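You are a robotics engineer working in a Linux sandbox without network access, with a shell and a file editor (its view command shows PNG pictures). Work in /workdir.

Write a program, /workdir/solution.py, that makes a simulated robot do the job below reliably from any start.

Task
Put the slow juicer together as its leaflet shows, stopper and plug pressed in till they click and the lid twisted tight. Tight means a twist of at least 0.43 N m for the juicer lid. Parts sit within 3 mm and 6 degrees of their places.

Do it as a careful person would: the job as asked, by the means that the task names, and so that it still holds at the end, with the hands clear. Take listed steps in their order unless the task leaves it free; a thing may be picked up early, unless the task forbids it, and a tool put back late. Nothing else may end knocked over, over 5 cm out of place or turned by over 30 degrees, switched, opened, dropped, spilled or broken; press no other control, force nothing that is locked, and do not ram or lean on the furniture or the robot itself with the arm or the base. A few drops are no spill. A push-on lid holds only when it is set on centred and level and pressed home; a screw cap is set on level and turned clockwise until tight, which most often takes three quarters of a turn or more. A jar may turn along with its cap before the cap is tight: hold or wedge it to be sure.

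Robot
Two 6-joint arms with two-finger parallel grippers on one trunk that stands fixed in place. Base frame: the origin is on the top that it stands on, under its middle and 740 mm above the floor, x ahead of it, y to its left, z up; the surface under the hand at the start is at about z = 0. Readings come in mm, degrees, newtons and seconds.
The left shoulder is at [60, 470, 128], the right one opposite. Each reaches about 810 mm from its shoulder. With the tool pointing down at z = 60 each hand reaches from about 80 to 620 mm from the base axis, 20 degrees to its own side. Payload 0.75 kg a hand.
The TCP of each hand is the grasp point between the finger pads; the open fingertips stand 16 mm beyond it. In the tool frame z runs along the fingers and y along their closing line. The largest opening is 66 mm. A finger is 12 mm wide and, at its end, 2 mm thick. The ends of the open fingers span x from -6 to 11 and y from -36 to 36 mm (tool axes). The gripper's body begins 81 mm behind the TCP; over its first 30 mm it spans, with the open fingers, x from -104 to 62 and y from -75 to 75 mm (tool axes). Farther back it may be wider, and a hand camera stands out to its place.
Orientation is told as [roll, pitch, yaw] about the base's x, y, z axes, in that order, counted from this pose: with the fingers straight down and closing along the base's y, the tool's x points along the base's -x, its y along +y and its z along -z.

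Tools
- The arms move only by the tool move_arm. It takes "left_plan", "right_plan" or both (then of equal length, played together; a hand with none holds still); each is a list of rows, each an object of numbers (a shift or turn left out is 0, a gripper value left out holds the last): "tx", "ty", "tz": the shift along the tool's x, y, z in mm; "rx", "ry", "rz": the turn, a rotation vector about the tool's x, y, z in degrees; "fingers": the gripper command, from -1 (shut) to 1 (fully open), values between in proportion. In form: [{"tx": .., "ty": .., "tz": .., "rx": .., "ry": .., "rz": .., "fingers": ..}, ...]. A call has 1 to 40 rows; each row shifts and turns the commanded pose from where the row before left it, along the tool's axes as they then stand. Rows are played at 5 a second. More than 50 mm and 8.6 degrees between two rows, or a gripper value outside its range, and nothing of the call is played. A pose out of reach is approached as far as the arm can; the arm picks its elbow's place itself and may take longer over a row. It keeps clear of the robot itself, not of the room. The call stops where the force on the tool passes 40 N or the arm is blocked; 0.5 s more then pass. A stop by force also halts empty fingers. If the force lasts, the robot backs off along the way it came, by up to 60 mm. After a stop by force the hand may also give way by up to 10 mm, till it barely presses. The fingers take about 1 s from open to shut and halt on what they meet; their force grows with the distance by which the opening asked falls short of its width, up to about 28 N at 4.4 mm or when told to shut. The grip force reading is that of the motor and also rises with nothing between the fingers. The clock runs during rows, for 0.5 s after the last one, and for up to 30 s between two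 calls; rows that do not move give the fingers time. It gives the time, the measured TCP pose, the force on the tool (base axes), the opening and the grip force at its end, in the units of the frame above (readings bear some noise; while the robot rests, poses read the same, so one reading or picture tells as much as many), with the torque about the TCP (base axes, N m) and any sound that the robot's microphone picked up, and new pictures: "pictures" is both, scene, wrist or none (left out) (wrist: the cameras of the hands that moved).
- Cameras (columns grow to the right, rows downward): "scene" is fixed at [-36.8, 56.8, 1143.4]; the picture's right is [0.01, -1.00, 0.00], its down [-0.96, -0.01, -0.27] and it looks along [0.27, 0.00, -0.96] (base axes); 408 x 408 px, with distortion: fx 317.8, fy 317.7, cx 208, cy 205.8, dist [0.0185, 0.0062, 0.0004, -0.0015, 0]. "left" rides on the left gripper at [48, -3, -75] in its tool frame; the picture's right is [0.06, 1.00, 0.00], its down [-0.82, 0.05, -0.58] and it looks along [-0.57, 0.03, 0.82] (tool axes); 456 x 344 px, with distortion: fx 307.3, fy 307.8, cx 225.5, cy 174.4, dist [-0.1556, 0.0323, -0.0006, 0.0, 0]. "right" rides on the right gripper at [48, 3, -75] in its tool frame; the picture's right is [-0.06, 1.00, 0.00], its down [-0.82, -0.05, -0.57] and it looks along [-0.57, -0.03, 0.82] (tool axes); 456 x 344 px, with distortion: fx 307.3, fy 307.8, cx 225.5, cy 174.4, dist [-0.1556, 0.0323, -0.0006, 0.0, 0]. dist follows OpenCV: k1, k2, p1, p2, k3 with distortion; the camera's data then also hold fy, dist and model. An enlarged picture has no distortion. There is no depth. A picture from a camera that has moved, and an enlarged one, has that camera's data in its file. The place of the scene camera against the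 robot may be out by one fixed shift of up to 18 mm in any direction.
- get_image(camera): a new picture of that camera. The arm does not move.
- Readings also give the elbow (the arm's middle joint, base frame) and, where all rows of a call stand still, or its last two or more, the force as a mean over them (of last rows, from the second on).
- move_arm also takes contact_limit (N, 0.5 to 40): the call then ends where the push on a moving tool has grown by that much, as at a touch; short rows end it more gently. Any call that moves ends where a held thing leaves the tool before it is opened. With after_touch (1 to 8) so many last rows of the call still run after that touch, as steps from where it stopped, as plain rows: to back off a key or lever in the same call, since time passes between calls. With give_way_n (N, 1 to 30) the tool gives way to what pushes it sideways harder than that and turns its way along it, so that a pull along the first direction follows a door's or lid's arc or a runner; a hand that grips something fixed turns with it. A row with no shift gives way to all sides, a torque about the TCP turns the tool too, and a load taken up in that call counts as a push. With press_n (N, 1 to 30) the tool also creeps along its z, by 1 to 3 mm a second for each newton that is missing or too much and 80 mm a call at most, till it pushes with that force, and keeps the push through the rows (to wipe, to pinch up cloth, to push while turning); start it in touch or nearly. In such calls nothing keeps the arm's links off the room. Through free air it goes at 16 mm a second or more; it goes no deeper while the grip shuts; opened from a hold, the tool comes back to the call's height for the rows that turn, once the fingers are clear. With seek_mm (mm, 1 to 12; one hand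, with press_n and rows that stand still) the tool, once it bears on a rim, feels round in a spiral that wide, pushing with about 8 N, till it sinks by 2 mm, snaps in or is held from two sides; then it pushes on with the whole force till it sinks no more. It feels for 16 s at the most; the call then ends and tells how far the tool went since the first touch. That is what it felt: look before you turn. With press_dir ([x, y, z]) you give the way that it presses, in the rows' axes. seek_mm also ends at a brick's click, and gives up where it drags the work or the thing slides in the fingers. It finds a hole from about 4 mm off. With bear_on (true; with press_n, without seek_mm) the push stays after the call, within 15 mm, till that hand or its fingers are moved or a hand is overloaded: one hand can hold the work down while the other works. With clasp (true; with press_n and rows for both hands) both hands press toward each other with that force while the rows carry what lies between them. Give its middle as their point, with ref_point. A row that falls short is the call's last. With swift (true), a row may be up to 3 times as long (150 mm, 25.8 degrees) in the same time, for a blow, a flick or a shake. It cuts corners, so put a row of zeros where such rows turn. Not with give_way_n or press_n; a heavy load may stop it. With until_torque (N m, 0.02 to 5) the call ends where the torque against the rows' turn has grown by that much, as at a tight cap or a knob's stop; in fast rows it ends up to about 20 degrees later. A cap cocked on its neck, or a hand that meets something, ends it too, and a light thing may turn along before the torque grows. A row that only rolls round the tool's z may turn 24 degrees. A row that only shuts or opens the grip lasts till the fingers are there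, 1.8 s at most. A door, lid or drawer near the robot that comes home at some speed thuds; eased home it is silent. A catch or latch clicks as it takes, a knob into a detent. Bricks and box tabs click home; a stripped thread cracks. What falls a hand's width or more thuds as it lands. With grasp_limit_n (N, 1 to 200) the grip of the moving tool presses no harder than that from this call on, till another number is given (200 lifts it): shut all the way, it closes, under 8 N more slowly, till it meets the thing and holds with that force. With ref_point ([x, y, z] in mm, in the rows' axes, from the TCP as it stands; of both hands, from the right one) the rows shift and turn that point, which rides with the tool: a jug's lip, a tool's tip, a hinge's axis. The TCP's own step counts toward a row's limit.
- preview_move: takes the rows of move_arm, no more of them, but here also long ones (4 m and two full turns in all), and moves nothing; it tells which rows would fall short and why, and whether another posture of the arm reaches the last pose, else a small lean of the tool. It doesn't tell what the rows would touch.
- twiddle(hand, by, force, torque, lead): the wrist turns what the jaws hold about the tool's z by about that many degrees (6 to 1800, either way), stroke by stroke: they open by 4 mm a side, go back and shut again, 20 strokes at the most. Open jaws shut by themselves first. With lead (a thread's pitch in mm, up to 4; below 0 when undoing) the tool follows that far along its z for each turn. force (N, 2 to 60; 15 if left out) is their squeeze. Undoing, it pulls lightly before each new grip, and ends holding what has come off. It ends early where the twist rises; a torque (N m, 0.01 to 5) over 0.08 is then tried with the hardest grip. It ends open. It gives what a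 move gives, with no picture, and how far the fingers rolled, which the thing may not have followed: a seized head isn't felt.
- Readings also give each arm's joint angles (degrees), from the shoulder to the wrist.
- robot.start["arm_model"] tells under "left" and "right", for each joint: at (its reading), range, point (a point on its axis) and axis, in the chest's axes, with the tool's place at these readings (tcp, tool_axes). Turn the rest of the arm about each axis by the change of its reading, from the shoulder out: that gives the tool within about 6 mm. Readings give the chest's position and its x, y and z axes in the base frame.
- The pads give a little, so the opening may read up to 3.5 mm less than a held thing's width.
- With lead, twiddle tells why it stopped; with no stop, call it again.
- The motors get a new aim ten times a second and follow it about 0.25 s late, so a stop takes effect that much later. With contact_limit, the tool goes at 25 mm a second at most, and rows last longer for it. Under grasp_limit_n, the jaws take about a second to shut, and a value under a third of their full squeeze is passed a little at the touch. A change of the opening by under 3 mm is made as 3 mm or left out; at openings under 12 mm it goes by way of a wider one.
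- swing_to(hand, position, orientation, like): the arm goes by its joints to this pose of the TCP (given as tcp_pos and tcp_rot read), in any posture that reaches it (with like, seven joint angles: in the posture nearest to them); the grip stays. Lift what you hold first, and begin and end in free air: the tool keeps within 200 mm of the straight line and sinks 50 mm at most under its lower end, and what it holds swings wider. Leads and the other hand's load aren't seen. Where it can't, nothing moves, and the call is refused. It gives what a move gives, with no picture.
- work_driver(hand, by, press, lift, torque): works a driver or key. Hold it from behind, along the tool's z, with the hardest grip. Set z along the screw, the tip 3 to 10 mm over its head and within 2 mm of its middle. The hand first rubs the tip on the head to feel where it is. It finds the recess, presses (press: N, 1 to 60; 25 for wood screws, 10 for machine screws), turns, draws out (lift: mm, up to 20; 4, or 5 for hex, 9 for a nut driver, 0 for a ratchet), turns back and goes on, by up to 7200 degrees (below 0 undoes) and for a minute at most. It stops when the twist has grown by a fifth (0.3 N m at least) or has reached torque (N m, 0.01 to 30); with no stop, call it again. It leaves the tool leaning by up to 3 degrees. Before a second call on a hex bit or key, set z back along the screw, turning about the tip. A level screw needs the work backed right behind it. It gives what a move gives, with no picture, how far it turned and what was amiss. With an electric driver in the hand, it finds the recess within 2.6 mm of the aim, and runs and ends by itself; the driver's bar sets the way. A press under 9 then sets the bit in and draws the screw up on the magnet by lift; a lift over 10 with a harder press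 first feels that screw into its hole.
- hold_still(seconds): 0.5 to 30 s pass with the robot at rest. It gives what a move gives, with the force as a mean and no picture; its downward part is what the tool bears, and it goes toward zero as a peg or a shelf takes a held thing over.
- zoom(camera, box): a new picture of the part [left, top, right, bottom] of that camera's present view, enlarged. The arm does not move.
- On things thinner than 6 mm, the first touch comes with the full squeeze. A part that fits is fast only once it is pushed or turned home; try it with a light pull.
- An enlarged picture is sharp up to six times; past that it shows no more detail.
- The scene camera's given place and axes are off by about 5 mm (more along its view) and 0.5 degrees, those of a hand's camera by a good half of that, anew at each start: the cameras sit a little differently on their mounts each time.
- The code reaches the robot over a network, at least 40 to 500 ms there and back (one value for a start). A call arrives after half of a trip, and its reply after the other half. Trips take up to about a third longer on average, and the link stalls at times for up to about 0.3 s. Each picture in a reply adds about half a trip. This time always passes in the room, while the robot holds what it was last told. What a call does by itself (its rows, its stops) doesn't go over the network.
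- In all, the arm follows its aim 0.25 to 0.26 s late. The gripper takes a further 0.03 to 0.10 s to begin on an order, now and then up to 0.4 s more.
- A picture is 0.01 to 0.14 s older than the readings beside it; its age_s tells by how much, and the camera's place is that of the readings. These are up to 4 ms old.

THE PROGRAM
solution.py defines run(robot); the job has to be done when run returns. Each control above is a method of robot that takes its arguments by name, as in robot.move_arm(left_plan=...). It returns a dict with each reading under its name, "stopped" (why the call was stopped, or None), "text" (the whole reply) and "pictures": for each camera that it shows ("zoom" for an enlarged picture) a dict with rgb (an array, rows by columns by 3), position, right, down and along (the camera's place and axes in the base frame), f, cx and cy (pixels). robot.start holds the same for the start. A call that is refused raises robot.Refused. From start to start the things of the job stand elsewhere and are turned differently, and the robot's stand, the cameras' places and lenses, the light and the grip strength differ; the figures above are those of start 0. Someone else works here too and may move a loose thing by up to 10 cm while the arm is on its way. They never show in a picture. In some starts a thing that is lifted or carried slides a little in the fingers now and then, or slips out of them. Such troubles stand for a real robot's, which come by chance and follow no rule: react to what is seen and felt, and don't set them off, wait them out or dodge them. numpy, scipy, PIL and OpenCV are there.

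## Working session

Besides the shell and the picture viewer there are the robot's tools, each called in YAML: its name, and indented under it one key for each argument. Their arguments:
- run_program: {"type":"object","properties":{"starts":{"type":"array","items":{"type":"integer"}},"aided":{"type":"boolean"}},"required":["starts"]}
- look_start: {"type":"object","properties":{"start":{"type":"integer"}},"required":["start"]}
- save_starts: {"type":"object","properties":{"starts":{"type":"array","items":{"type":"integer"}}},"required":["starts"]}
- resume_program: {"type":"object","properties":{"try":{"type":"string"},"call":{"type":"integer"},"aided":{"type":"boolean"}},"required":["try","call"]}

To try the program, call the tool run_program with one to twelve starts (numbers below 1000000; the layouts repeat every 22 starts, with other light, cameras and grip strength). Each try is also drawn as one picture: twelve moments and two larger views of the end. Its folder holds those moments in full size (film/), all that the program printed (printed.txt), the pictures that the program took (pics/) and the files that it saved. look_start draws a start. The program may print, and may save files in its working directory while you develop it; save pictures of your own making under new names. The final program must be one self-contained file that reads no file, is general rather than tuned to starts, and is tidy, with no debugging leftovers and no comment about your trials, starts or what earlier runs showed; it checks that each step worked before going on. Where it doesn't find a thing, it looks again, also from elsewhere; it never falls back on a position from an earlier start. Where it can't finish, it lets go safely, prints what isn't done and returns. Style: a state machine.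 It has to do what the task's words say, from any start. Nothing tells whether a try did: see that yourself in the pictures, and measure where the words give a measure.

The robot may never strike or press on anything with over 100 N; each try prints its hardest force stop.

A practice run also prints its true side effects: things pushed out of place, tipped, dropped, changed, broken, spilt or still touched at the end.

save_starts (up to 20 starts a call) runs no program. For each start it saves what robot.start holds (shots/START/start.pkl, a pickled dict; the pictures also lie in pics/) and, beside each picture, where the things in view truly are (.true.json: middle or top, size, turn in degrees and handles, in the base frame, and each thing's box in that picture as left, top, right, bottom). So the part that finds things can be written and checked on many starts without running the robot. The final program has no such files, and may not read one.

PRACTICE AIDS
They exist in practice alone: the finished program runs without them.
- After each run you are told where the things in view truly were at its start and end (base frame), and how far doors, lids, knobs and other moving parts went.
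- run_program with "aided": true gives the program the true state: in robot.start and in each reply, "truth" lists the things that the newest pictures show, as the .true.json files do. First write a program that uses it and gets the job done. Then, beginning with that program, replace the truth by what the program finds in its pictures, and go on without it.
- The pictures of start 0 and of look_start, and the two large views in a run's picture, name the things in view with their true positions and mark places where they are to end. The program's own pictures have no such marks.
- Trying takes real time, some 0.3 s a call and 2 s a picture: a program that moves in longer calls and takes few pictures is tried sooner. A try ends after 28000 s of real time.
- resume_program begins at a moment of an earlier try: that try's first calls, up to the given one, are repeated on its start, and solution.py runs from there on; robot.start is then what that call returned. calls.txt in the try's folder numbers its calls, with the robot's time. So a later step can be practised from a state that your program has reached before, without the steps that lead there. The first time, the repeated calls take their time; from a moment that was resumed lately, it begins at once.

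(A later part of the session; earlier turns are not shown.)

```bash
cd /workdir && cat src/d_arm.py src/e_room.py
```

```text
# ---------------------------------------------------------------- arms

class Trouble(Exception):
    """A step did not work; the state machine decides what follows."""


JOINT_AXES = (2, 1, 1, 2, 1, 2)
LINKS = (shift(), shift(), shift(60, 0, 300), shift(0, 0, 300), shift(), shift())
HAND = 199.7
LOWEST = np.array([-170, -98, 21, -100, 14, -168.0])
HIGHEST = np.array([170, 65, 168, 100, 122, 168.0])
STIFFNESS = np.radians([43, 265, 227, 10.4, 37, 10.4]) * 1000    # N mm per degree
FINGERTIPS = np.array([2.5, 0.0, 16.0])
ROW_KEYS = ("tx", "ty", "tz", "rx", "ry", "rz")


def chain(joints):
    """The frames of the six joints and of the tool, from the shoulder."""
    frames = [np.eye(4)]
    for link, axis, angle in zip(LINKS, JOINT_AXES, joints):
        frames.append(frames[-1] @ link @ spin(axis, angle))
    return frames[1:] + [frames[-1] @ shift(0, 0, HAND)]


def solve(pose):
    """The elbow-up joint angles for a tool pose from the shoulder; a pose too far away stretches the arm."""
    x, y, z = pose[:3, 3] - HAND * pose[:3, 2]
    reach, upper = math.hypot(x, y), math.hypot(60, 300)
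    span = max(math.hypot(reach, z), 10.0)
    fold = math.acos(min(1.0, (upper ** 2 + span ** 2 - 300 ** 2) / (2 * upper * span)))
    rise = math.atan2(reach, z) - fold
    forearm = math.degrees(math.atan2(reach - upper * math.sin(rise), z - upper * math.cos(rise)))
    waist, shoulder = bearing((x, y)), math.degrees(rise - math.atan2(60, 300))
    wrist = (spin(2, waist) @ spin(1, forearm)).T @ pose
    return np.array([waist, shoulder, forearm - shoulder, bearing(wrist[:2, 2]), tilt(wrist),
                     bearing((-wrist[2, 0], wrist[2, 1]))])


class Arm:
    """One arm: its calibrated kinematics, and moves that allow for the sag and friction of its joints."""

    def __init__(self, robot, side):
        self.robot, self.side = robot, side
        self.outward = 1 if side == "left" else -1
        self.shoulder = shift(60, 470 * self.outward, 128)
        self.sounds = ""
        self.calibrate(np.zeros(18))
        self.note(robot.start)
        self.mount = inverse(self.reading) @ camera_pose(robot.start["pictures"][side])
        self.lose_track()

    def calibrate(self, errors):
        """Takes the errors of the six joints, of the arm's stand and of the camera's mount."""
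        self.errors = np.array(errors)
        self.stand = self.shoulder @ screw(errors[6:12])
        self.mount_error = screw(errors[12:])

    def note(self, reply):
        turn = Rotation.from_euler("xyz", reply[f"{self.side}_tcp_rot"], degrees=True).as_rotvec(degrees=True)
        self.reading = screw(np.r_[reply[f"{self.side}_tcp_pos"], turn]) @ TOOL_DOWN
        self.joints = solve(inverse(self.shoulder) @ self.reading)
        self.opening = reply[f"{self.side}_opening"]
        self.sounds += str(reply.get("heard") or "")
        self.reply = reply

    @property
    def empty(self):
        return self.opening < 0.8

    def frames(self, joints):
        return [self.stand @ frame for frame in chain(joints + self.errors[:6])]

    def tool(self, joints=None):
        return self.stand @ chain((self.joints if joints is None else joints) + self.errors[:6])[-1]

    def camera(self, joints=None):
        return self.tool(joints) @ self.mount @ self.mount_error

    def reach(self, pose, spare=0.0):
        """The joint readings at which the tool truly has this pose, or None."""
        joints = solve(inverse(self.stand) @ pose) - self.errors[:6]
        return joints if ((joints > LOWEST + spare) & (joints < HIGHEST - spare)).all() else None

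    def look(self):
        shot = self.robot.get_image(camera=self.side)["pictures"][self.side]
        return Picture(shot, self.camera(), [(Fingers(self.opening), self.tool())])

    @staticmethod
    def trailing(joints):
        """How far each joint rests from its command through weight, and through friction against its motion."""
        reach = norm(chain(joints)[3][:2, 3])
        return (np.array([0, 0.65 - 0.0036 * reach, -0.1, 0, 0, 0]),
                np.array([0.13, 0.45 + 0.0014 * reach, 0.45, 0.1, 0.2, 0.1]))

    def order(self, joints):
        """The pose to command so that the joints come to rest at these readings."""
        sag, friction = self.trailing(joints)
        return self.shoulder @ chain(joints + sag + friction * self.slack + self.trim)[-1]

    def pushing(self, point):
        """The force with which the shoulder, beyond its friction, pushes down at a point that rides with the tool."""
        lead = self.aim + self.trim - self.joints + self.trailing(self.aim)[1] * (self.slack - 1)
        return lead[1] * STIFFNESS[1] / norm((apply(self.tool(), point) - self.stand[:3, 3])[:2])

    def lose_track(self):
        self.aim, self.slack, self.trim = self.joints, np.zeros(6), np.zeros(6)
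        self.command, self.exact = self.reading, False

    def synchronise(self):
        """Makes the commanded pose known again, if a call has changed it by itself."""
        if self.exact:
            return
        self.lose_track()
        pose = self.order(self.aim)
        turn = Rotation.from_matrix((pose @ TOOL_DOWN)[:3, :3]).as_euler("xyz", degrees=True)
        with contextlib.suppress(self.robot.Refused):
            self.note(self.robot.swing_to(hand=self.side, position=pose[:3, 3].tolist(), orientation=turn.tolist(),
                                          like=list(self.reply[f"{self.side}_joint angles"])))
            self.command, self.exact = pose, True

    def play(self, rows, **options):
        for first in range(0, len(rows), 40):
            self.note(self.robot.move_arm(**{f"{self.side}_plan": rows[first:first + 40]}, **options))
            astray = first + 40 >= len(rows) and self.exact and norm((self.reading - self.command)[:3, 3]) > 45
            if self.reply["stopped"] or "short by" in self.reply["text"] or astray:
                self.lose_track()
                raise Trouble(f"the {self.side} arm {self.reply['stopped'] or 'falls short'}")

    def rows(self, path, stride=48.0):
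        """One row or more for each of these joint readings."""
        rows = []
        for joints in path:
            self.slack = np.clip(self.slack + (joints - self.aim) / (0.06, 0.5, 0.2, 0.2, 0.2, 0.2), -1, 1)
            self.aim, first, last = joints, self.command, self.order(joints)
            step = unscrew(inverse(first) @ last)
            count = 1 + int(max(norm(step[:3]) / stride, norm(step[3:]) / 8.3))
            for k in range(count):
                pose = between(first, last, (k + 1) / count)
                rows.append(dict(zip(ROW_KEYS, unscrew(inverse(self.command) @ pose).tolist())))
                self.command = pose
        return rows

    def follow(self, path, opening=None):
        rows = self.rows(path) + [{}]
        if opening is not None:
            rows[0]["fingers"] = opening / 33 - 1
        self.play(rows)

    def slide(self, pose, step=12.0, opening=None):
        """Moves straight to a pose, in rows of so many mm."""
        if self.reach(pose, -4) is None:
            raise Trouble(f"the {self.side} arm does not reach there")
        first = self.tool(self.aim)
        way = unscrew(inverse(first) @ pose)
        count = 1 + int(max(norm(way[:3]), 4 * norm(way[3:])) / step)
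        self.follow([solve(inverse(self.stand) @ between(first, pose, (k + 1) / count)) - self.errors[:6]
                     for k in range(count)], opening)

    def correct(self, pose):
        """Slides to a pose from where the tool really is, so that the joints' trailing so far is made up for."""
        self.trim += self.aim - self.joints
        self.aim = self.joints
        self.slide(pose, 4)

    def miss(self, pose, point):
        """The way from a point that rides with the tool to its place at this pose."""
        return apply(pose, point) - apply(self.tool(), point)

    def nudge(self, point, miss):
        """Adds a small level correction by the waist and wrist, whose friction is least."""
        share = np.array([1, 0, 0, 0.5, 1, 0])
        rates = np.array([self.miss(self.tool(self.joints + step), point) for step in np.diag(share)])[:, :2]
        step = 0.8 * share * (rates @ np.linalg.solve(rates.T @ rates + 0.3 * np.eye(2), miss[:2]))
        self.slack = np.clip(self.slack + step / (0.08, 1, 1, 0.3, 0.3, 1), -1, 1)
        self.trim += step

    def settle(self, pose, point, tolerance=0.5):
        """Brings a point that rides with the tool straight over or under its place at this pose."""
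        for _ in range(7):
            if norm(self.miss(pose, point)[:2]) < tolerance:
                break
            self.nudge(point, self.miss(pose, point))
            self.follow([self.aim])

    def sink(self, pose, point, stride=3.5, near=0.0):
        """Lowers the tool to a pose in short steps and returns the height left.

        It ends early where the tool bears on something, or merely stalls if it is that near.
        """
        steered, stalled = np.zeros(2), 0.0
        for _ in range(40):
            miss = self.miss(pose, point)
            if miss[2] > -0.7:
                break
            wanted = steered + miss[:2]
            wanted *= 5 / max(5.0, norm(wanted))
            self.nudge(point, wanted - steered)
            steered, step = wanted, min(stride, max(1.5, 0.3 - miss[2]))
            self.slide(shift(0, 0, (apply(self.tool(self.aim), point) - apply(pose, point))[2] - step) @ pose, 2.5)
            stalled = stalled + step if self.miss(pose, point)[2] - miss[2] < 0.4 * step else 0.0
            if self.pushing(point) > 6 and stalled or stalled > (4 if -miss[2] < near else 10):
                break
        return -self.miss(pose, point)[2]

    def line_up(self, pose, point, clear, tolerance):
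        """Comes from at least 11 mm higher to a clear height straight above a pose."""
        self.correct(shift(0, 0, clear + 7) @ pose)
        self.sink(shift(0, 0, clear) @ pose, point)
        self.settle(pose, point, tolerance)

    def come_down(self, pose, point, clear, tolerance, near=0.0):
        self.line_up(pose, point, clear, tolerance)
        return self.sink(pose, point, near=near)

    def rise(self, height):
        self.aim, self.trim = self.joints, np.zeros(6)
        self.slide(shift(0, 0, height) @ self.tool(), 5)

    def bear_down(self, pose, point, force):
        """Holds the tool over a pose at its present height, and pushes straight down at a point that rides with it."""
        pose = shift(0, 0, -self.miss(pose, point)[2]) @ pose
        aim = self.reach(pose, -4)
        if aim is None:
            raise Trouble(f"the {self.side} arm does not reach there")
        self.trim = np.array([frame[:3, axis] @ np.cross(apply(pose, point) - frame[:3, 3], -force * UP)
                              for frame, axis in zip(self.frames(aim), JOINT_AXES)]) / STIFFNESS
        self.aim, self.slack = aim, np.clip(self.trim / 0.2, -1, 1)
        self.play(self.rows([aim], 5) + [{}, {}])

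    def press(self, force):
        """Lets the arm's own control push straight down with this force for a while."""
        down = self.tool()[:3, :3].T @ -UP
        self.note(self.robot.move_arm(**{f"{self.side}_plan": [{}] * 12}, press_n=force, press_dir=down.tolist()))
        self.lose_track()

    def roll(self, angle):
        """Turns the last joint; returns the torque against a clockwise turn, seen from above."""
        count = 1 + int(abs(angle) / 8)
        self.follow([self.aim + (0, 0, 0, 0, 0, angle * (k + 1) / count) for k in range(count)])
        return self.reply[f"{self.side}_wrist_torque"][2]

    def grip(self, opening, force=200):
        """Sets the fingers to an opening, or shuts them with a limited force."""
        self.play([{"fingers": opening / 33 - 1}] + [{}] * 4, grasp_limit_n=force)

# ---------------------------------------------------------------- room

def box_points(low, high, spacing=20):
    axes = [np.linspace(a, b, 2 + int((b - a) / spacing)) for a, b in zip(low, high)]
    return np.stack(np.meshgrid(*axes), -1).reshape(-1, 3)


def table_points(low, high, step):
    return np.array([(x, y, 0.0) for x in np.arange(low[0], high[0], step) for y in np.arange(low[1], high[1], step)])


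HAND_BODY = np.concatenate([box_points((-36, -83, -106), (36, 83, -66), 25), box_points((42, -26, -98), (70, 26, -66)),
                            box_points((-110, -28, -141), (-40, 28, -79), 25)])
FINGER = np.array([(2.5 + side * (6 + 0.3 * depth), thick, 16 - depth) for side in (-1, 0, 1) for depth, thick in
                   ((0, 2), (8, 5), (16, 8), (24, 13), (31, 17), (43, 22), (56, 26), (70, 26))])
SHEET = np.array([(x, y, z) for x, z in ((-97, 0), (40, 270), (100, 0)) for y in (-205, 205)], float)


def hand_points(opening):
    finger = FINGER + (0, opening / 2, 0)
    return np.concatenate([finger, finger * (1, -1, 1), HAND_BODY])


def bodies(arm):
    """The corners of an arm's stand, links and hand."""
    _, shoulder, elbow, wrist, _, _, tool = arm.frames(arm.joints)
    joints = [frame[:3, 3] for frame in (shoulder, elbow, wrist, tool @ shift(0, 0, -100))]
    cube = box_points((-35,) * 3, (35,) * 3, 100)
    stand = np.r_[box_points((-220, -55, -128), (55, 55, -60), 300), cube, circle(100, -116)[0]]
    return [np.r_[a + cube, b + cube] for a, b in zip(joints, joints[1:])] + [
        apply(arm.stand, stand), apply(tool, hand_points(arm.opening))]


class Room:
    """What stands where, and how near the arms come to it."""

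    def __init__(self):
        self.poses, self.seated = {}, set()
        self.leaflet = shift(2000)
        self.last_seen, self.in_vain, self.strayed = {}, [], set()

    def lose(self, name):
        """Notes that a part isn't where it was thought to be."""
        self.in_vain.append((name, self.poses.pop(name)[:3, 3]))

    def doubt(self, name, places):
        """How much speaks against a part having got to these places."""
        doubt = np.clip((norm(places - self.last_seen.get(name, places)) - 110) / 1000, 0, 0.25)
        return doubt + sum(0.1 * (norm(places - place) < 30) for other, place in self.in_vain if other == name)

    def seat(self, part):
        return self.poses[part.parent] @ shift(part.x, 0, part.z)

    def shift(self, change, names):
        self.poses.update({name: change @ self.poses[name] for name in names})

    def resting_spots(self):
        """Where a part that has fallen may lie: on the table, and on the level faces of the juicer."""
        spots, square = [table_points(*TABLE, 4)], table_points((-180, -72), (180, 72), 3)
        radius = norm(square)
        faces = [(Base.TRAY, radius > 67), (Base.DECK + Drum.FLOOR * ("drum" in self.seated), radius < 54)]
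        spots += [apply(self.poses["base"], square[inside] + height * UP) for height, inside in faces]
        return np.concatenate(spots)

    def blockers(self, but=None):
        return [(SHAPES[name], pose) for name, pose in self.poses.items() if name != but]

    def gaps(self, points, but=None, table=True, fixtures=True):
        """How far each point is from the leaflet, the table, the robot's stands, what lies beyond them, and the parts."""
        sheet = apply(inverse(self.leaflet), points)
        gaps = np.maximum(box_gap(sheet, (-97, -205, 0), (100, 205, 270)),
                          0.44 * (sheet[:, 2] - 12) - 0.9 * (sheet[:, 0] + 97))
        if table:
            gaps = np.minimum(gaps, points[:, 2] + 6)
        if fixtures:
            stands = np.c_[points[:, 0] - 60, np.abs(points[:, 1]) - 470, points[:, 2]]
            gaps = np.minimum.reduce([
                gaps, cylinder_gap(points, 47, 0, 85), box_gap(points, (-300, -32, 0), (22, 32, 900)),
                cylinder_gap(stands, 100, 0, 15), cylinder_gap(stands, 68, 0, 150),
                box_gap(points, (150, 440, 0), (900, 1200, 40)), box_gap(points, (0, -1200, 0), (900, -600, 60)),
                box_gap(points, (350, -1200, 0), (900, -720, 270))])
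        for name, pose in self.poses.items():
            shape = SHAPES[name]
            near = norm(points - pose[:3, 3]) < shape.bound + shape.height / 2 + 70
            if name != but and near.any():
                gaps[near] = np.minimum(gaps[near], shape.gap(apply(inverse(pose), points[near]), name in self.seated))
        return gaps

    def clearance(self, arm, path, points, but=None):
        """The least gap along a path of joint readings, of the arm's links and of points that ride with the tool."""
        spots, radii = [], []
        for joints in path:
            _, _, elbow, wrist, _, _, tool = arm.frames(joints)
            spots += [apply(tool, points), np.linspace(elbow[:3, 3], wrist[:3, 3], 7),
                      apply(tool, [(0, 0, -130), (0, 0, -165)])]
            radii += [np.zeros(len(points)), np.full(9, 42.0)]
        return float((self.gaps(np.concatenate(spots), but) - np.concatenate(radii)).min())

    def route(self, arm, goal, points):
        """Up, over and down to the goal's joint readings, no higher and no more roundabout than it takes."""
        pairs = sorted(itertools.product(self.risers(arm, arm.aim, points), self.risers(arm, goal, points)),
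                       key=lambda pair: len(pair[0][0]) + len(pair[1][0]))
        random = np.random.default_rng(len(self.seated))
        ways = [(pair, np.zeros(6)) for pair in pairs]
        ways += [(pairs[random.integers(len(pairs))], random.normal(size=6) * (0, 10, 15, 15, 15, 50))
                 for _ in range(200)]
        best, best_score = None, -np.inf
        for ((up, up_gap), (down, down_gap)), detour in ways:
            if best_score >= (14 if detour.any() else 28):
                break
            count = 2 + int(max(norm(arm.tool(up[-1])[:3, 3] - arm.tool(down[-1])[:3, 3]) / 24,
                                (np.abs(up[-1] - down[-1]) + 2 * np.abs(detour)).max() / 5))
            shares = np.linspace(0, 1, count + 1)
            shares = (shares + shares ** 2 * (3 - 2 * shares))[:, None] / 2
            over = list(np.clip(up[-1] + (down[-1] - up[-1]) * shares + detour * np.sin(np.pi * shares),
                                np.minimum(LOWEST, np.minimum(up[-1], down[-1])), HIGHEST + 2))
            if min(up_gap, down_gap) > best_score + 1:
                score = min(self.clearance(arm, over, points), up_gap, down_gap, 28.0)
                if score > best_score + 1 or score == 28:
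                    best, best_score = up[1:] + over + down[::-1][1:], score
        if best_score < 5:
            raise Trouble(f"the {arm.side} arm has no free way")
        return best

    def risers(self, arm, joints, points):
        """Ways up from these joint readings, of growing height, each with its clearance."""
        pose, path, ways, gap = arm.tool(joints), [joints], [], np.inf
        spare = max(0.0, 28 - self.clearance(arm, path, points))
        for rise in range(0, 280, 20):
            if rise:
                higher = arm.reach(shift(0, 0, 20) @ pose)
                stretched = higher is None or higher[2] < min(32, path[-1][2])
                path = path + [path[-1] - (0, 2.5, 0, 0, 0, 0) if stretched else higher]
                pose = arm.tool(path[-1])
                gap = min(gap, self.clearance(arm, path[-1:], points) + spare)
            if rise in (0, 40, 80, 140, 200, 260):
                ways.append((path, gap))
        return ways
```

```bash
cd /workdir && cat src/f_parts.py src/g_scene.py
```

```text
# ---------------------------------------------------------------- parts and grasps

@dataclass
class Part:
    """Where a part belongs and how the fingers take it."""

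    name: str
    parent: str             # what it is seated on
    x: float                # its seat in the parent's frame
    z: float
    entry: float            # how far it is lowered from where it first meets what is there
    offset: float           # from its axis to the middle of what the fingers take
    width: float            # of what the fingers take
    tips: float             # height of the fingertips on it
    squashes: tuple = (1,)  # the shares of its width that the grip may leave it
    squeeze: float = 200
    drop: float = 0.0       # how far above the seat it is let go
    spare: float = 16.0     # by how much the fingers open wider than what they take
    depth: float = 0.0      # how much farther the fingers reach along the tool

    @property
    def shape(self):
        return SHAPES[self.name]

    @property
    def opening(self):
        return min(66.0, self.width + self.spare)

    def grasp(self, turn, lean, side):
        """The tool's pose in the part's frame; it leans about the closing line."""
        tips = shift(0, side * self.offset, self.tips + 6 * abs(math.sin(math.radians(lean))))
        depth = self.depth + 3 * (abs(lean) > 60)
        return spin(2, turn) @ tips @ spin(1, -lean) @ TOOL_DOWN @ shift(*depth * UP - FINGERTIPS)

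    def holds(self):
        """The ways to take the part when it has toppled. The auger would swing if it were held by its pin."""
        across = [replace(self, offset=0, **BODY_HOLDS[self.name])] if self.name in BODY_HOLDS else []
        return across + [self] * (self.name != "auger")


PARTS = [
    Part("pulp cup", "base", Base.RING_X, Base.TRAY, 5, 34.3, 3, 54),
    Part("juice cup", "base", -Base.RING_X, Base.TRAY, 5, 34.3, 3, 54),
    Part("sieve", "juice cup", 0, 56, 7, 32.1, 10, 17, (0.63, 0.66, 0.7, 0.75), drop=7),
    Part("drum", "base", 0, Base.DECK, 34, 56.1, 4, 30),
    Part("stopper", "drum", Drum.JUICE_X, 14, 9, 0, 20, 12, (0.93,)),
    Part("plug", "drum", Drum.PULP_X, 14, 9, 0, 28, 12, (0.93,)),
    Part("seal", "base", 0, 110, 9, 0, 24, 1.5, (0.81,), 6, drop=20),
    Part("cage", "base", 0, 110, 45, 45.25, 4.5, 47.5, spare=11),
    Part("strainer", "base", 0, 110, 55, 39.25, 4.5, 59.5),
    Part("auger", "base", 0, 120, 52, 0, 13.5, 58),
    Part("lid", "base", 0, 145.3, 9, 0, 43.4, 69, drop=3),
    Part("hopper", "base", 0, 225, 12, 45.75, 4.5, 27),
    Part("pusher", "base", 0, 194.3, 66, 0, 24.6, 60),
]
# How the fingers take a toppled part across its body.
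BODY_HOLDS = {"auger": {"width": 50, "tips": 31, "depth": 4}, "pusher": {"width": 34, "tips": 22},
              "stopper": {"tips": 9}, "plug": {"tips": 9}, "strainer": {"width": 58, "tips": 1},
              "sieve": {"width": 56, "tips": 2}, "seal": {"tips": -2.5}}
BUNGS = ("stopper", "plug")
PUSH_FITS = (*BUNGS, "seal")
STANDING_FREE = ("pulp cup", "juice cup", "sieve")
BACK = shift(0, 0, -55)
LEANS = [0] + [side * lean for lean in (10, 20, 30, 40, 50, 60, 75, 90, 105, 120, 135, 150) for side in (1, -1)]
TURNS = np.arange(0, 360, 15.0)


@dataclass
class Move:
    """One carry of a part, to its seat or to a free spot of the table."""

    part: Part
    arm: Arm
    grasp: np.ndarray       # the tool in the part's frame
    source: np.ndarray
    target: np.ndarray
    to_seat: bool
    cost: float
    touch_up: bool = False  # the part stands in its seat under a spout and is only shifted a little
    holding: bool = False
    levelled: bool = False
    setbacks: int = 0

    @property
    def entry(self):
        return self.part.entry if self.to_seat and not self.touch_up else 1.0

    @property
    def foot(self):
        """The middle of the part's underside, in the tool frame."""
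        return inverse(self.grasp)[:3, 3]

    def tool(self, height=0.0):
        """The tool's pose with the part so far above its target."""
        return shift(0, 0, height) @ self.target @ self.grasp

    def height(self):
        return -self.arm.miss(self.tool(), self.foot)[2]


def awkwardness(room, arm, part, pose, rise, limit):
    """How ill a tool pose suits the arm, with the ways up and back from it, and how little room the hand has."""
    path = []
    for stop in (pose, shift(0, 0, rise) @ pose, pose @ BACK):
        path.append(arm.reach(stop, 3))
        if path[-1] is None:
            return np.inf
    _, _, elbow, roll, pitch, twist = np.abs(path).T
    cost = ((max(0, 40 - elbow.min()) / 14) ** 2 + (max(0, 60 - elbow[0]) / 18) ** 2 + (roll.max() / 60) ** 2
            + (twist.max() / 200) ** 2 + (max(0, twist.max() - 148) / 12) ** 2
            + (max(0, 35 - pitch.min()) / 10) ** 2 + (max(0, pitch.max() - 108) / 7) ** 2)
    if part.name in PUSH_FITS and pose[2, 3] > Base.DECK:
        cost += (max(0, 68 - elbow[0]) / 8) ** 2
    gap = room.clearance(arm, path, hand_points(part.opening), part.name) if cost < limit else -np.inf
    return cost + 3 * (max(0, 14 - gap) / 10) ** 2 + 8 * max(0, 1.5 - gap)


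def best_turn(room, arm, part, place, grasp, rise, limit=45.0):
    """The cost and pose of the turn about the part's own axis at which a grasp suits this place best."""
    best, lying = (np.inf, place), 45 < tilt(place) < 135
    if lying:
        place = place @ spin(2, bearing(place[2, :2]))
    for turn in (0,) if part.shape.keyed else (0, 180) if lying else TURNS:
        turned = place @ spin(2, turn)
        cost = awkwardness(room, arm, part, turned @ grasp, rise, min(limit, best[0]))
        if cost < min(limit, best[0]):
            best = cost, turned
    return best


def plan_move(room, arms, part, source, target, to_seat, limit=20.0):
    """The move whose arm and grasp suit both the place where the part is and its target, or None."""
    best, least = None, (tilt(source) + tilt(target)) / 2
    for lean, arm, side, turn in itertools.product(LEANS, arms, (1, -1) if part.offset else (1,),
                                                   TURNS if part.shape.keyed else (0,)):
        grasp, cost = part.grasp(turn, lean, side), ((abs(lean) - least) / 20) ** 2
        if cost >= limit or abs(lean) > 60 and (part.offset or least < 60):
            continue
        picking, taken = best_turn(room, arm, part, source, grasp, 30, limit - cost)
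        if cost + picking < limit:
            rise = part.entry + 22 if to_seat else 28
            putting, put = best_turn(room, arm, part, target, grasp, rise, limit - cost - picking)
            if cost + picking + putting < limit:
                limit = cost + picking + putting
                best = Move(part, arm, grasp, taken, put, to_seat, limit)
    return best


def free_spots(room, part, near):
    """Places on the table with room for the part and the fingers, well apart, the nearest to a point first."""
    spots = table_points((130, -400), (580, 330), 20)
    gaps = np.min([room.gaps(spots + (0, 0, z), part.name, table=False) for z in (8, 45)], axis=0)
    spots = spots[gaps > part.shape.bound + 20]
    while len(spots):
        spot = spots[np.argmin(norm(spots[:, :2] - near[:2]))]
        spots = spots[norm(spots - spot) > 45]
        yield standing(*spot, bearing(room.poses["base"][:, 0]))


def plan(room, arms, part):
    """The part's next move: to its seat, or first to a spot where it stands better for that; None if there is none."""
    source, seat = room.poses[part.name], shift(0, 0, part.drop) @ room.seat(part)
    toppled = tilt(source) > 45
    best = None if toppled else plan_move(room, arms, part, source, seat, True)
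    hold, limit = part.holds()[-1] if toppled else part, best.cost - 6 if best else 36.0
    for spot in itertools.islice(free_spots(room, part, (source + seat)[:3, 3] / 2), 24 * (tilt(source) < 115)):
        if limit < 4:
            break
        onward = plan_move(room, arms, part, spot, seat, True, min(limit, 20))
        move = onward and plan_move(room, arms, hold, source, spot, False, min(limit - onward.cost, 24))
        if move:
            best, limit = move, move.cost + onward.cost - 4
    if toppled:
        return plan_laying(room, arms, part, source, 2 * best.cost - 12 if best else 40.0) or best
    return best


def plan_laying(room, arms, part, source, limit):
    """The move that lays a toppled part on its side such that it can then be stood up, or None."""
    best, holds = None, part.holds()[:None if tilt(source) < 115 else 1]
    rest = min(part.shape.rests(), key=lambda pose: abs(tilt(pose) - 90))
    rest = shift(*apply(rest, (0, 0, part.shape.height / 2)) * (-1, -1, 0)) @ rest
    for spot in itertools.islice(free_spots(room, part, np.array([380, -400 if source[1, 3] < 0 else 300])), 10):
        for yaw in range(0, 360, 30) if limit > 4 else ():
            lying = spot @ spin(2, yaw) @ rest
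            onward = plan_move(room, arms, part.holds()[-1], lying, spot, False, min(limit, 20) / 2)
            for hold in holds if onward else ():
                move = plan_move(room, arms, hold, source, lying, False, limit - 2 * onward.cost)
                if move:
                    best, limit = move, move.cost + 2 * onward.cost - 2
    return best


# ---------------------------------------------------------------- calibration

ERROR_SPREAD = np.array([0.6, 0.6, 0.6, 3, 3, 3, 8, 8, 4, 0.5, 0.5, 0.5, 2.5, 2.5, 2.5, 0.4, 0.4, 0.4])


def viewpoint(arm, point, turn, pitch, roll, distance):
    """The tool pose from which the hand's camera looks at a point; turn counts from the arm's own bearing."""
    heading = bearing(point - arm.shoulder[:3, 3])
    pose = spin(2, heading) @ spin(1, -pitch) @ spin(0, roll) @ spin(2, turn) @ TOOL_DOWN
    camera = pose @ arm.mount
    pose[:3, 3] = point - distance * camera[:3, 2] - camera[:3, 3]
    return pose


def adjust(arm, base, base_spread, sightings):
    """Fits the arm's errors and the base's place to sightings (joints, base in the camera, weight)."""
    def placed(values):
        return base @ standing(values[18], values[19], 0, values[20])

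    def misses(values):
        arm.calibrate(values[:18])
        out = [values / np.r_[ERROR_SPREAD, base_spread]]
        for joints, seen, weight in sightings:
            miss = weight @ unscrew(inverse(arm.camera(joints) @ seen) @ placed(values))
            out.append(miss / (1 + miss @ miss / 40) ** 0.35)
        return np.concatenate(out)

    values = least_squares(misses, np.r_[arm.errors, 0, 0, 0], x_scale=np.r_[ERROR_SPREAD, base_spread]).x
    arm.calibrate(values[:18])
    return placed(values)


def sighting(joints, picture, found):
    doubt = np.linalg.inv(found.information + 1e-3 * np.eye(6)) + np.diag([0.25, 0.25, 0.25, 0.08, 0.08, 0.08]) ** 2
    return joints, inverse(picture.pose) @ found.pose, np.linalg.cholesky(np.linalg.inv(doubt)).T


# ---------------------------------------------------------------- finding the parts

TABLE = np.array([(-60.0, -700.0), (820.0, 520.0)])
TILES = [(x, y) for x in (200, 540) for y in (-420, -80, 260)]


def overhead(robot):
    """Enlarged pictures of the scene camera, joined into one that looks straight down, at a pixel to the mm."""
    whole = robot.get_image(camera="scene")["pictures"]["scene"]
    view = Picture(whole)
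    shots = [whole]
    for x, y in TILES:
        middle = np.array([x, y, 30.0])
        half = min(210 * view.scale(middle), view.size.min() / 2)
        centre = np.clip(view.project(middle), half, view.size - half)
        box = np.r_[centre - half, centre + half].tolist()
        shots.append(robot.zoom(camera="scene", box=box)["pictures"]["zoom"])
    return join(shots)


def join(shots):
    (x, y, height), (near, right), (far, left) = shots[0]["position"], *TABLE
    floor = np.stack(np.meshgrid(np.arange(far, near, -1), np.arange(left, right, -1), [0.0], indexing="ij"), -1)[:, :, 0]
    rgb, weights = np.zeros(floor.shape, np.float32), np.full(floor.shape[:2], 1e-6, np.float32)
    for shot in shots:
        view = Picture(shot)
        pixels = view.project(floor).astype(np.float32)
        inside = np.minimum(pixels, view.size - 1 - pixels).min(-1)
        weight = np.clip(inside, 0, 20 if shot is not shots[0] else 0.01)
        rgb += weight[..., None] * cv2.remap(shot["rgb"], pixels, None, cv2.INTER_CUBIC)
        weights += weight
    return {"rgb": (rgb / weights[..., None]).astype(np.uint8), "position": (x, y, height), "right": (0, -1, 0),
            "down": (-1, 0, 0), "along": (0, 0, -1), "f": height, "cx": left - y, "cy": far - x}


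def first(items):
    return items[0]


def rating(found, colour):
    """How much speaks for a thing resting in a pose; that it stands upright is likelier than that it is upside down."""
    return found.merit * (0.4 + colour) * (0.9 if tilt(found.pose) > 150 else 1)


def tints(picture):
    """Every pixel's colour, in the terms of COLOURS."""
    red, green, blue = np.moveaxis(np.log(picture.plain + 0.03), -1, 0)
    light = (red + green + blue) / 3
    table = table_points((50, -450), (520, 350), 10)
    table = table[picture.sees(table, ())]
    light -= np.median(light[picture.index(picture.project(table))] if len(table) else light)
    return np.dstack([red - green, blue - green, light])


class Finder:
    """Searches a picture for things that rest on the table, by their colours and edges."""

    SURE = 0.33

    def __init__(self, picture, room, backdrop=None):
        self.picture, self.room, self.colours = picture, room, tints(picture)
        self.shade = 1.0 if picture.blockers else 0.35     # a hand casts shadows, and its camera sees little table
        self.fresh = np.ones(picture.hidden.shape, np.float32)
        if backdrop:
            change = np.abs(np.log((picture.plain + 0.03) / (backdrop.plain + 0.03))).max(2)
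            self.fresh = np.clip(np.maximum(change / 0.2, backdrop.hidden), 0.2, 1)

    def likeness(self, name, index=...):
        """From 1 for pixels of this thing's colour down to 0; those that look like the backdrop count for little."""
        colour = np.array(COLOURS[name], np.float32)
        spread = np.r_[0.1 + 0.2 * np.abs(colour[:2]), self.shade].astype(np.float32)
        return self.fresh[index] / (1 + (((self.colours[index] - colour) / spread) ** 2).sum(-1) / 4) ** 2

    def leaflet(self):
        """The leaflet's place, from the front edge of the sheet behind the base, or None."""
        base = self.room.poses["base"]
        xs, ys = base[0, 3] + np.arange(120, 450, 2.0), base[1, 3] + np.arange(-400, 400, 4.0)
        spots = np.stack(np.meshgrid(xs, ys, [0.0], indexing="ij"), -1)[:, :, 0]
        paper = self.likeness("leaflet", self.picture.index(self.picture.project(spots))) > 0.4
        share = cv2.blur(paper.astype(np.float32), (104, 3))
        rows = np.flatnonzero(share.max(1) > 0.7)
        if len(rows):
            row = share[min(rows[0] + 2, len(xs) - 1)]
            return standing(xs[rows[0]] + 92, ys[row > row.max() - 0.02].mean())
        return None

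    def matches(self, shape, rest, alike, spots):
        """How well a shape in this rest pose matches at each spot."""
        picture, scores = self.picture, np.zeros(len(spots))
        cells = spots[:, 0] // 130 * 100 + spots[:, 1] // 130
        for cell in np.unique(cells):
            middle = spots[cells == cell].mean(0)
            pose, offsets = shift(*middle) @ rest, (spots[cells == cell] - middle)[:, None]
            points, tangents = outline(picture, shape, pose, ())
            if len(points) >= 8:
                every = 1 + len(points) // 70
                points, skin = apply(pose, points[::every]), apply(pose, shape.skin[::3])
                skin = skin[picture.sees(skin, [(shape, pose)])]
                normals = picture.normals(points, tangents[::every] @ pose[:3, :3].T)
                edges = picture.nearness(picture.project(points + offsets), normals, 3 * picture.scale(middle))
                colour = alike[picture.index(picture.project(skin + offsets))].sum(1) / max(len(skin), 1)
                scores[cells == cell] = edges.mean(1) * (0.4 + colour)
        return scores

    def colour(self, name, pose):
        """How well the picture has the thing's colour where it would show."""
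        skin = apply(pose, SHAPES[name].skin)
        skin = skin[self.picture.sees(skin, [(SHAPES[name], pose), *self.room.blockers(name.replace("spouts", "drum"))])]
        return self.likeness(name, self.picture.index(self.picture.project(skin))).sum() / (len(skin) + 3)

    def in_view(self, name, pose):
        return self.picture.holds(apply(pose, SHAPES[name].skin)).mean() > 0.6

    def confirm(self, name, guess):
        """The score and pose of a thing that rests near the guess."""
        shape = SHAPES[name]
        frame = shift(*apply(guess, (0, 0, shape.height / 2)))
        spread = (3, 3, 0, 0, 0, 5 * (shape.keyed or 1 < tilt(guess) < 179))
        guess = self.turn_drum(guess) if name == "drum" else guess
        found = fit([self.picture], shape, guess, spread, frame, self.room.blockers(name))
        return rating(found, self.colour(name, found.pose)), found.pose

    def turn_drum(self, drum):
        """The drum's pose with the turn at which its black spouts show best, the narrow and the wide one."""
        turns = sorted(range(0, 180, 5), key=lambda turn: -self.colour("spouts", drum @ spin(2, turn)))
        other = next(turn for turn in turns if 20 < abs(turn - turns[0]) < 160)
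        fits = [fit([self.picture], SHAPES["spouts"], drum @ spin(2, turn + half), (2.5, 2.5, 0, 0, 0, 4),
                    blockers=self.room.blockers("drum")) for turn in (turns[0], other) for half in (0, 180)]
        return max(fits, key=lambda found: (found.merit + 1) * (1 + self.colour("spouts", found.pose))).pose

    def candidates(self, name, rests, spots, count=4):
        """The best places for a thing among these spots, as pairs of score and pose."""
        picture, shape, alike = self.picture, SHAPES[name], self.likeness(name)
        spots, guesses, unexplained = spots[picture.holds(spots)], [], alike.copy()
        for other, pose in self.room.blockers("base"):
            hull = cv2.convexHull(picture.project(apply(pose, other.points)).astype(np.int32))
            cv2.fillConvexPoly(unexplained, hull, 0.1)
        for rest in rests if len(spots) else ():
            middle = apply(rest, (0, 0, shape.height / 2))
            width = 1 + int(min(2 * shape.radius, 110) * picture.scale(spots.mean(0)))
            promise = cv2.blur(unexplained, (width, width))[picture.index(picture.project(spots + middle[2] * UP))]
            promise *= 1 - 3 * self.room.doubt(name, spots)
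            yaws = range(0, 180, 12) if shape.keyed else range(0, 360, 15) if 1 < tilt(rest) < 179 else (0,)
            hopeful, own = spots[np.argsort(-promise)[:12000 if len(yaws) == 1 else 3000]], []
            for yaw in yaws:
                pose = spin(2, yaw) @ shift(-middle[0], -middle[1]) @ rest
                scores = self.matches(shape, pose, alike, hopeful)
                for _ in range(count):
                    best = np.argmax(scores)
                    own.append((scores[best], shift(*hopeful[best]) @ pose))
                    scores[norm(hopeful - hopeful[best]) < shape.radius / 2] = 0
            guesses += sorted(own, key=first)[-count:]
        return sorted((self.confirm(name, guess) for _, guess in guesses), key=first, reverse=True)

    def find(self, names, spots, toppled):
        """Puts into the room those of these parts that show at one of the spots, the surest first."""
        room, found = self.room, []
        spots = spots[room.gaps(spots + 6 * UP, table=False, fixtures=False) > 0]
        for name in names:
            rests = SHAPES[name].rests()[:None if toppled else 1]
            found += [(score - room.doubt(name, pose[:3, 3]), name, pose)
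                      for score, pose in self.candidates(name, rests, spots) if score > self.SURE - 0.06 * toppled]
        for score, name, pose in sorted(found, key=first, reverse=True):
            inside = room.gaps(apply(pose, SHAPES[name].skin), table=False, fixtures=False) < -2
            if score > self.SURE / 2 and name not in room.poses and inside.mean() < 0.1 and self.in_view(name, pose):
                room.poses[name] = pose
                room.last_seen.setdefault(name, pose[:3, 3])
                if toppled:
                    room.strayed.add(name)


def best_rest(finders, name, spots):
    """The score and pose of the way to rest at one of these spots that best explains several pictures of a part."""
    shape, blockers, best = SHAPES[name], finders[0].room.blockers(name), (0.0, None)
    guesses = [guess for finder in finders for rest in shape.rests() for guess in finder.candidates(name, [rest], spots, 2)]
    for _, guess in sorted(guesses, key=first)[-14:]:
        found = fit([finder.picture for finder in finders], shape, guess, (3, 3, 3, 5, 5, 6),
                    shift(*apply(guess, (0, 0, shape.height / 2))), blockers)
        colour = np.mean([finder.colour(name, found.pose) for finder in finders])
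        best = max(best, (rating(found, colour), found.pose), key=first)
    return best
```

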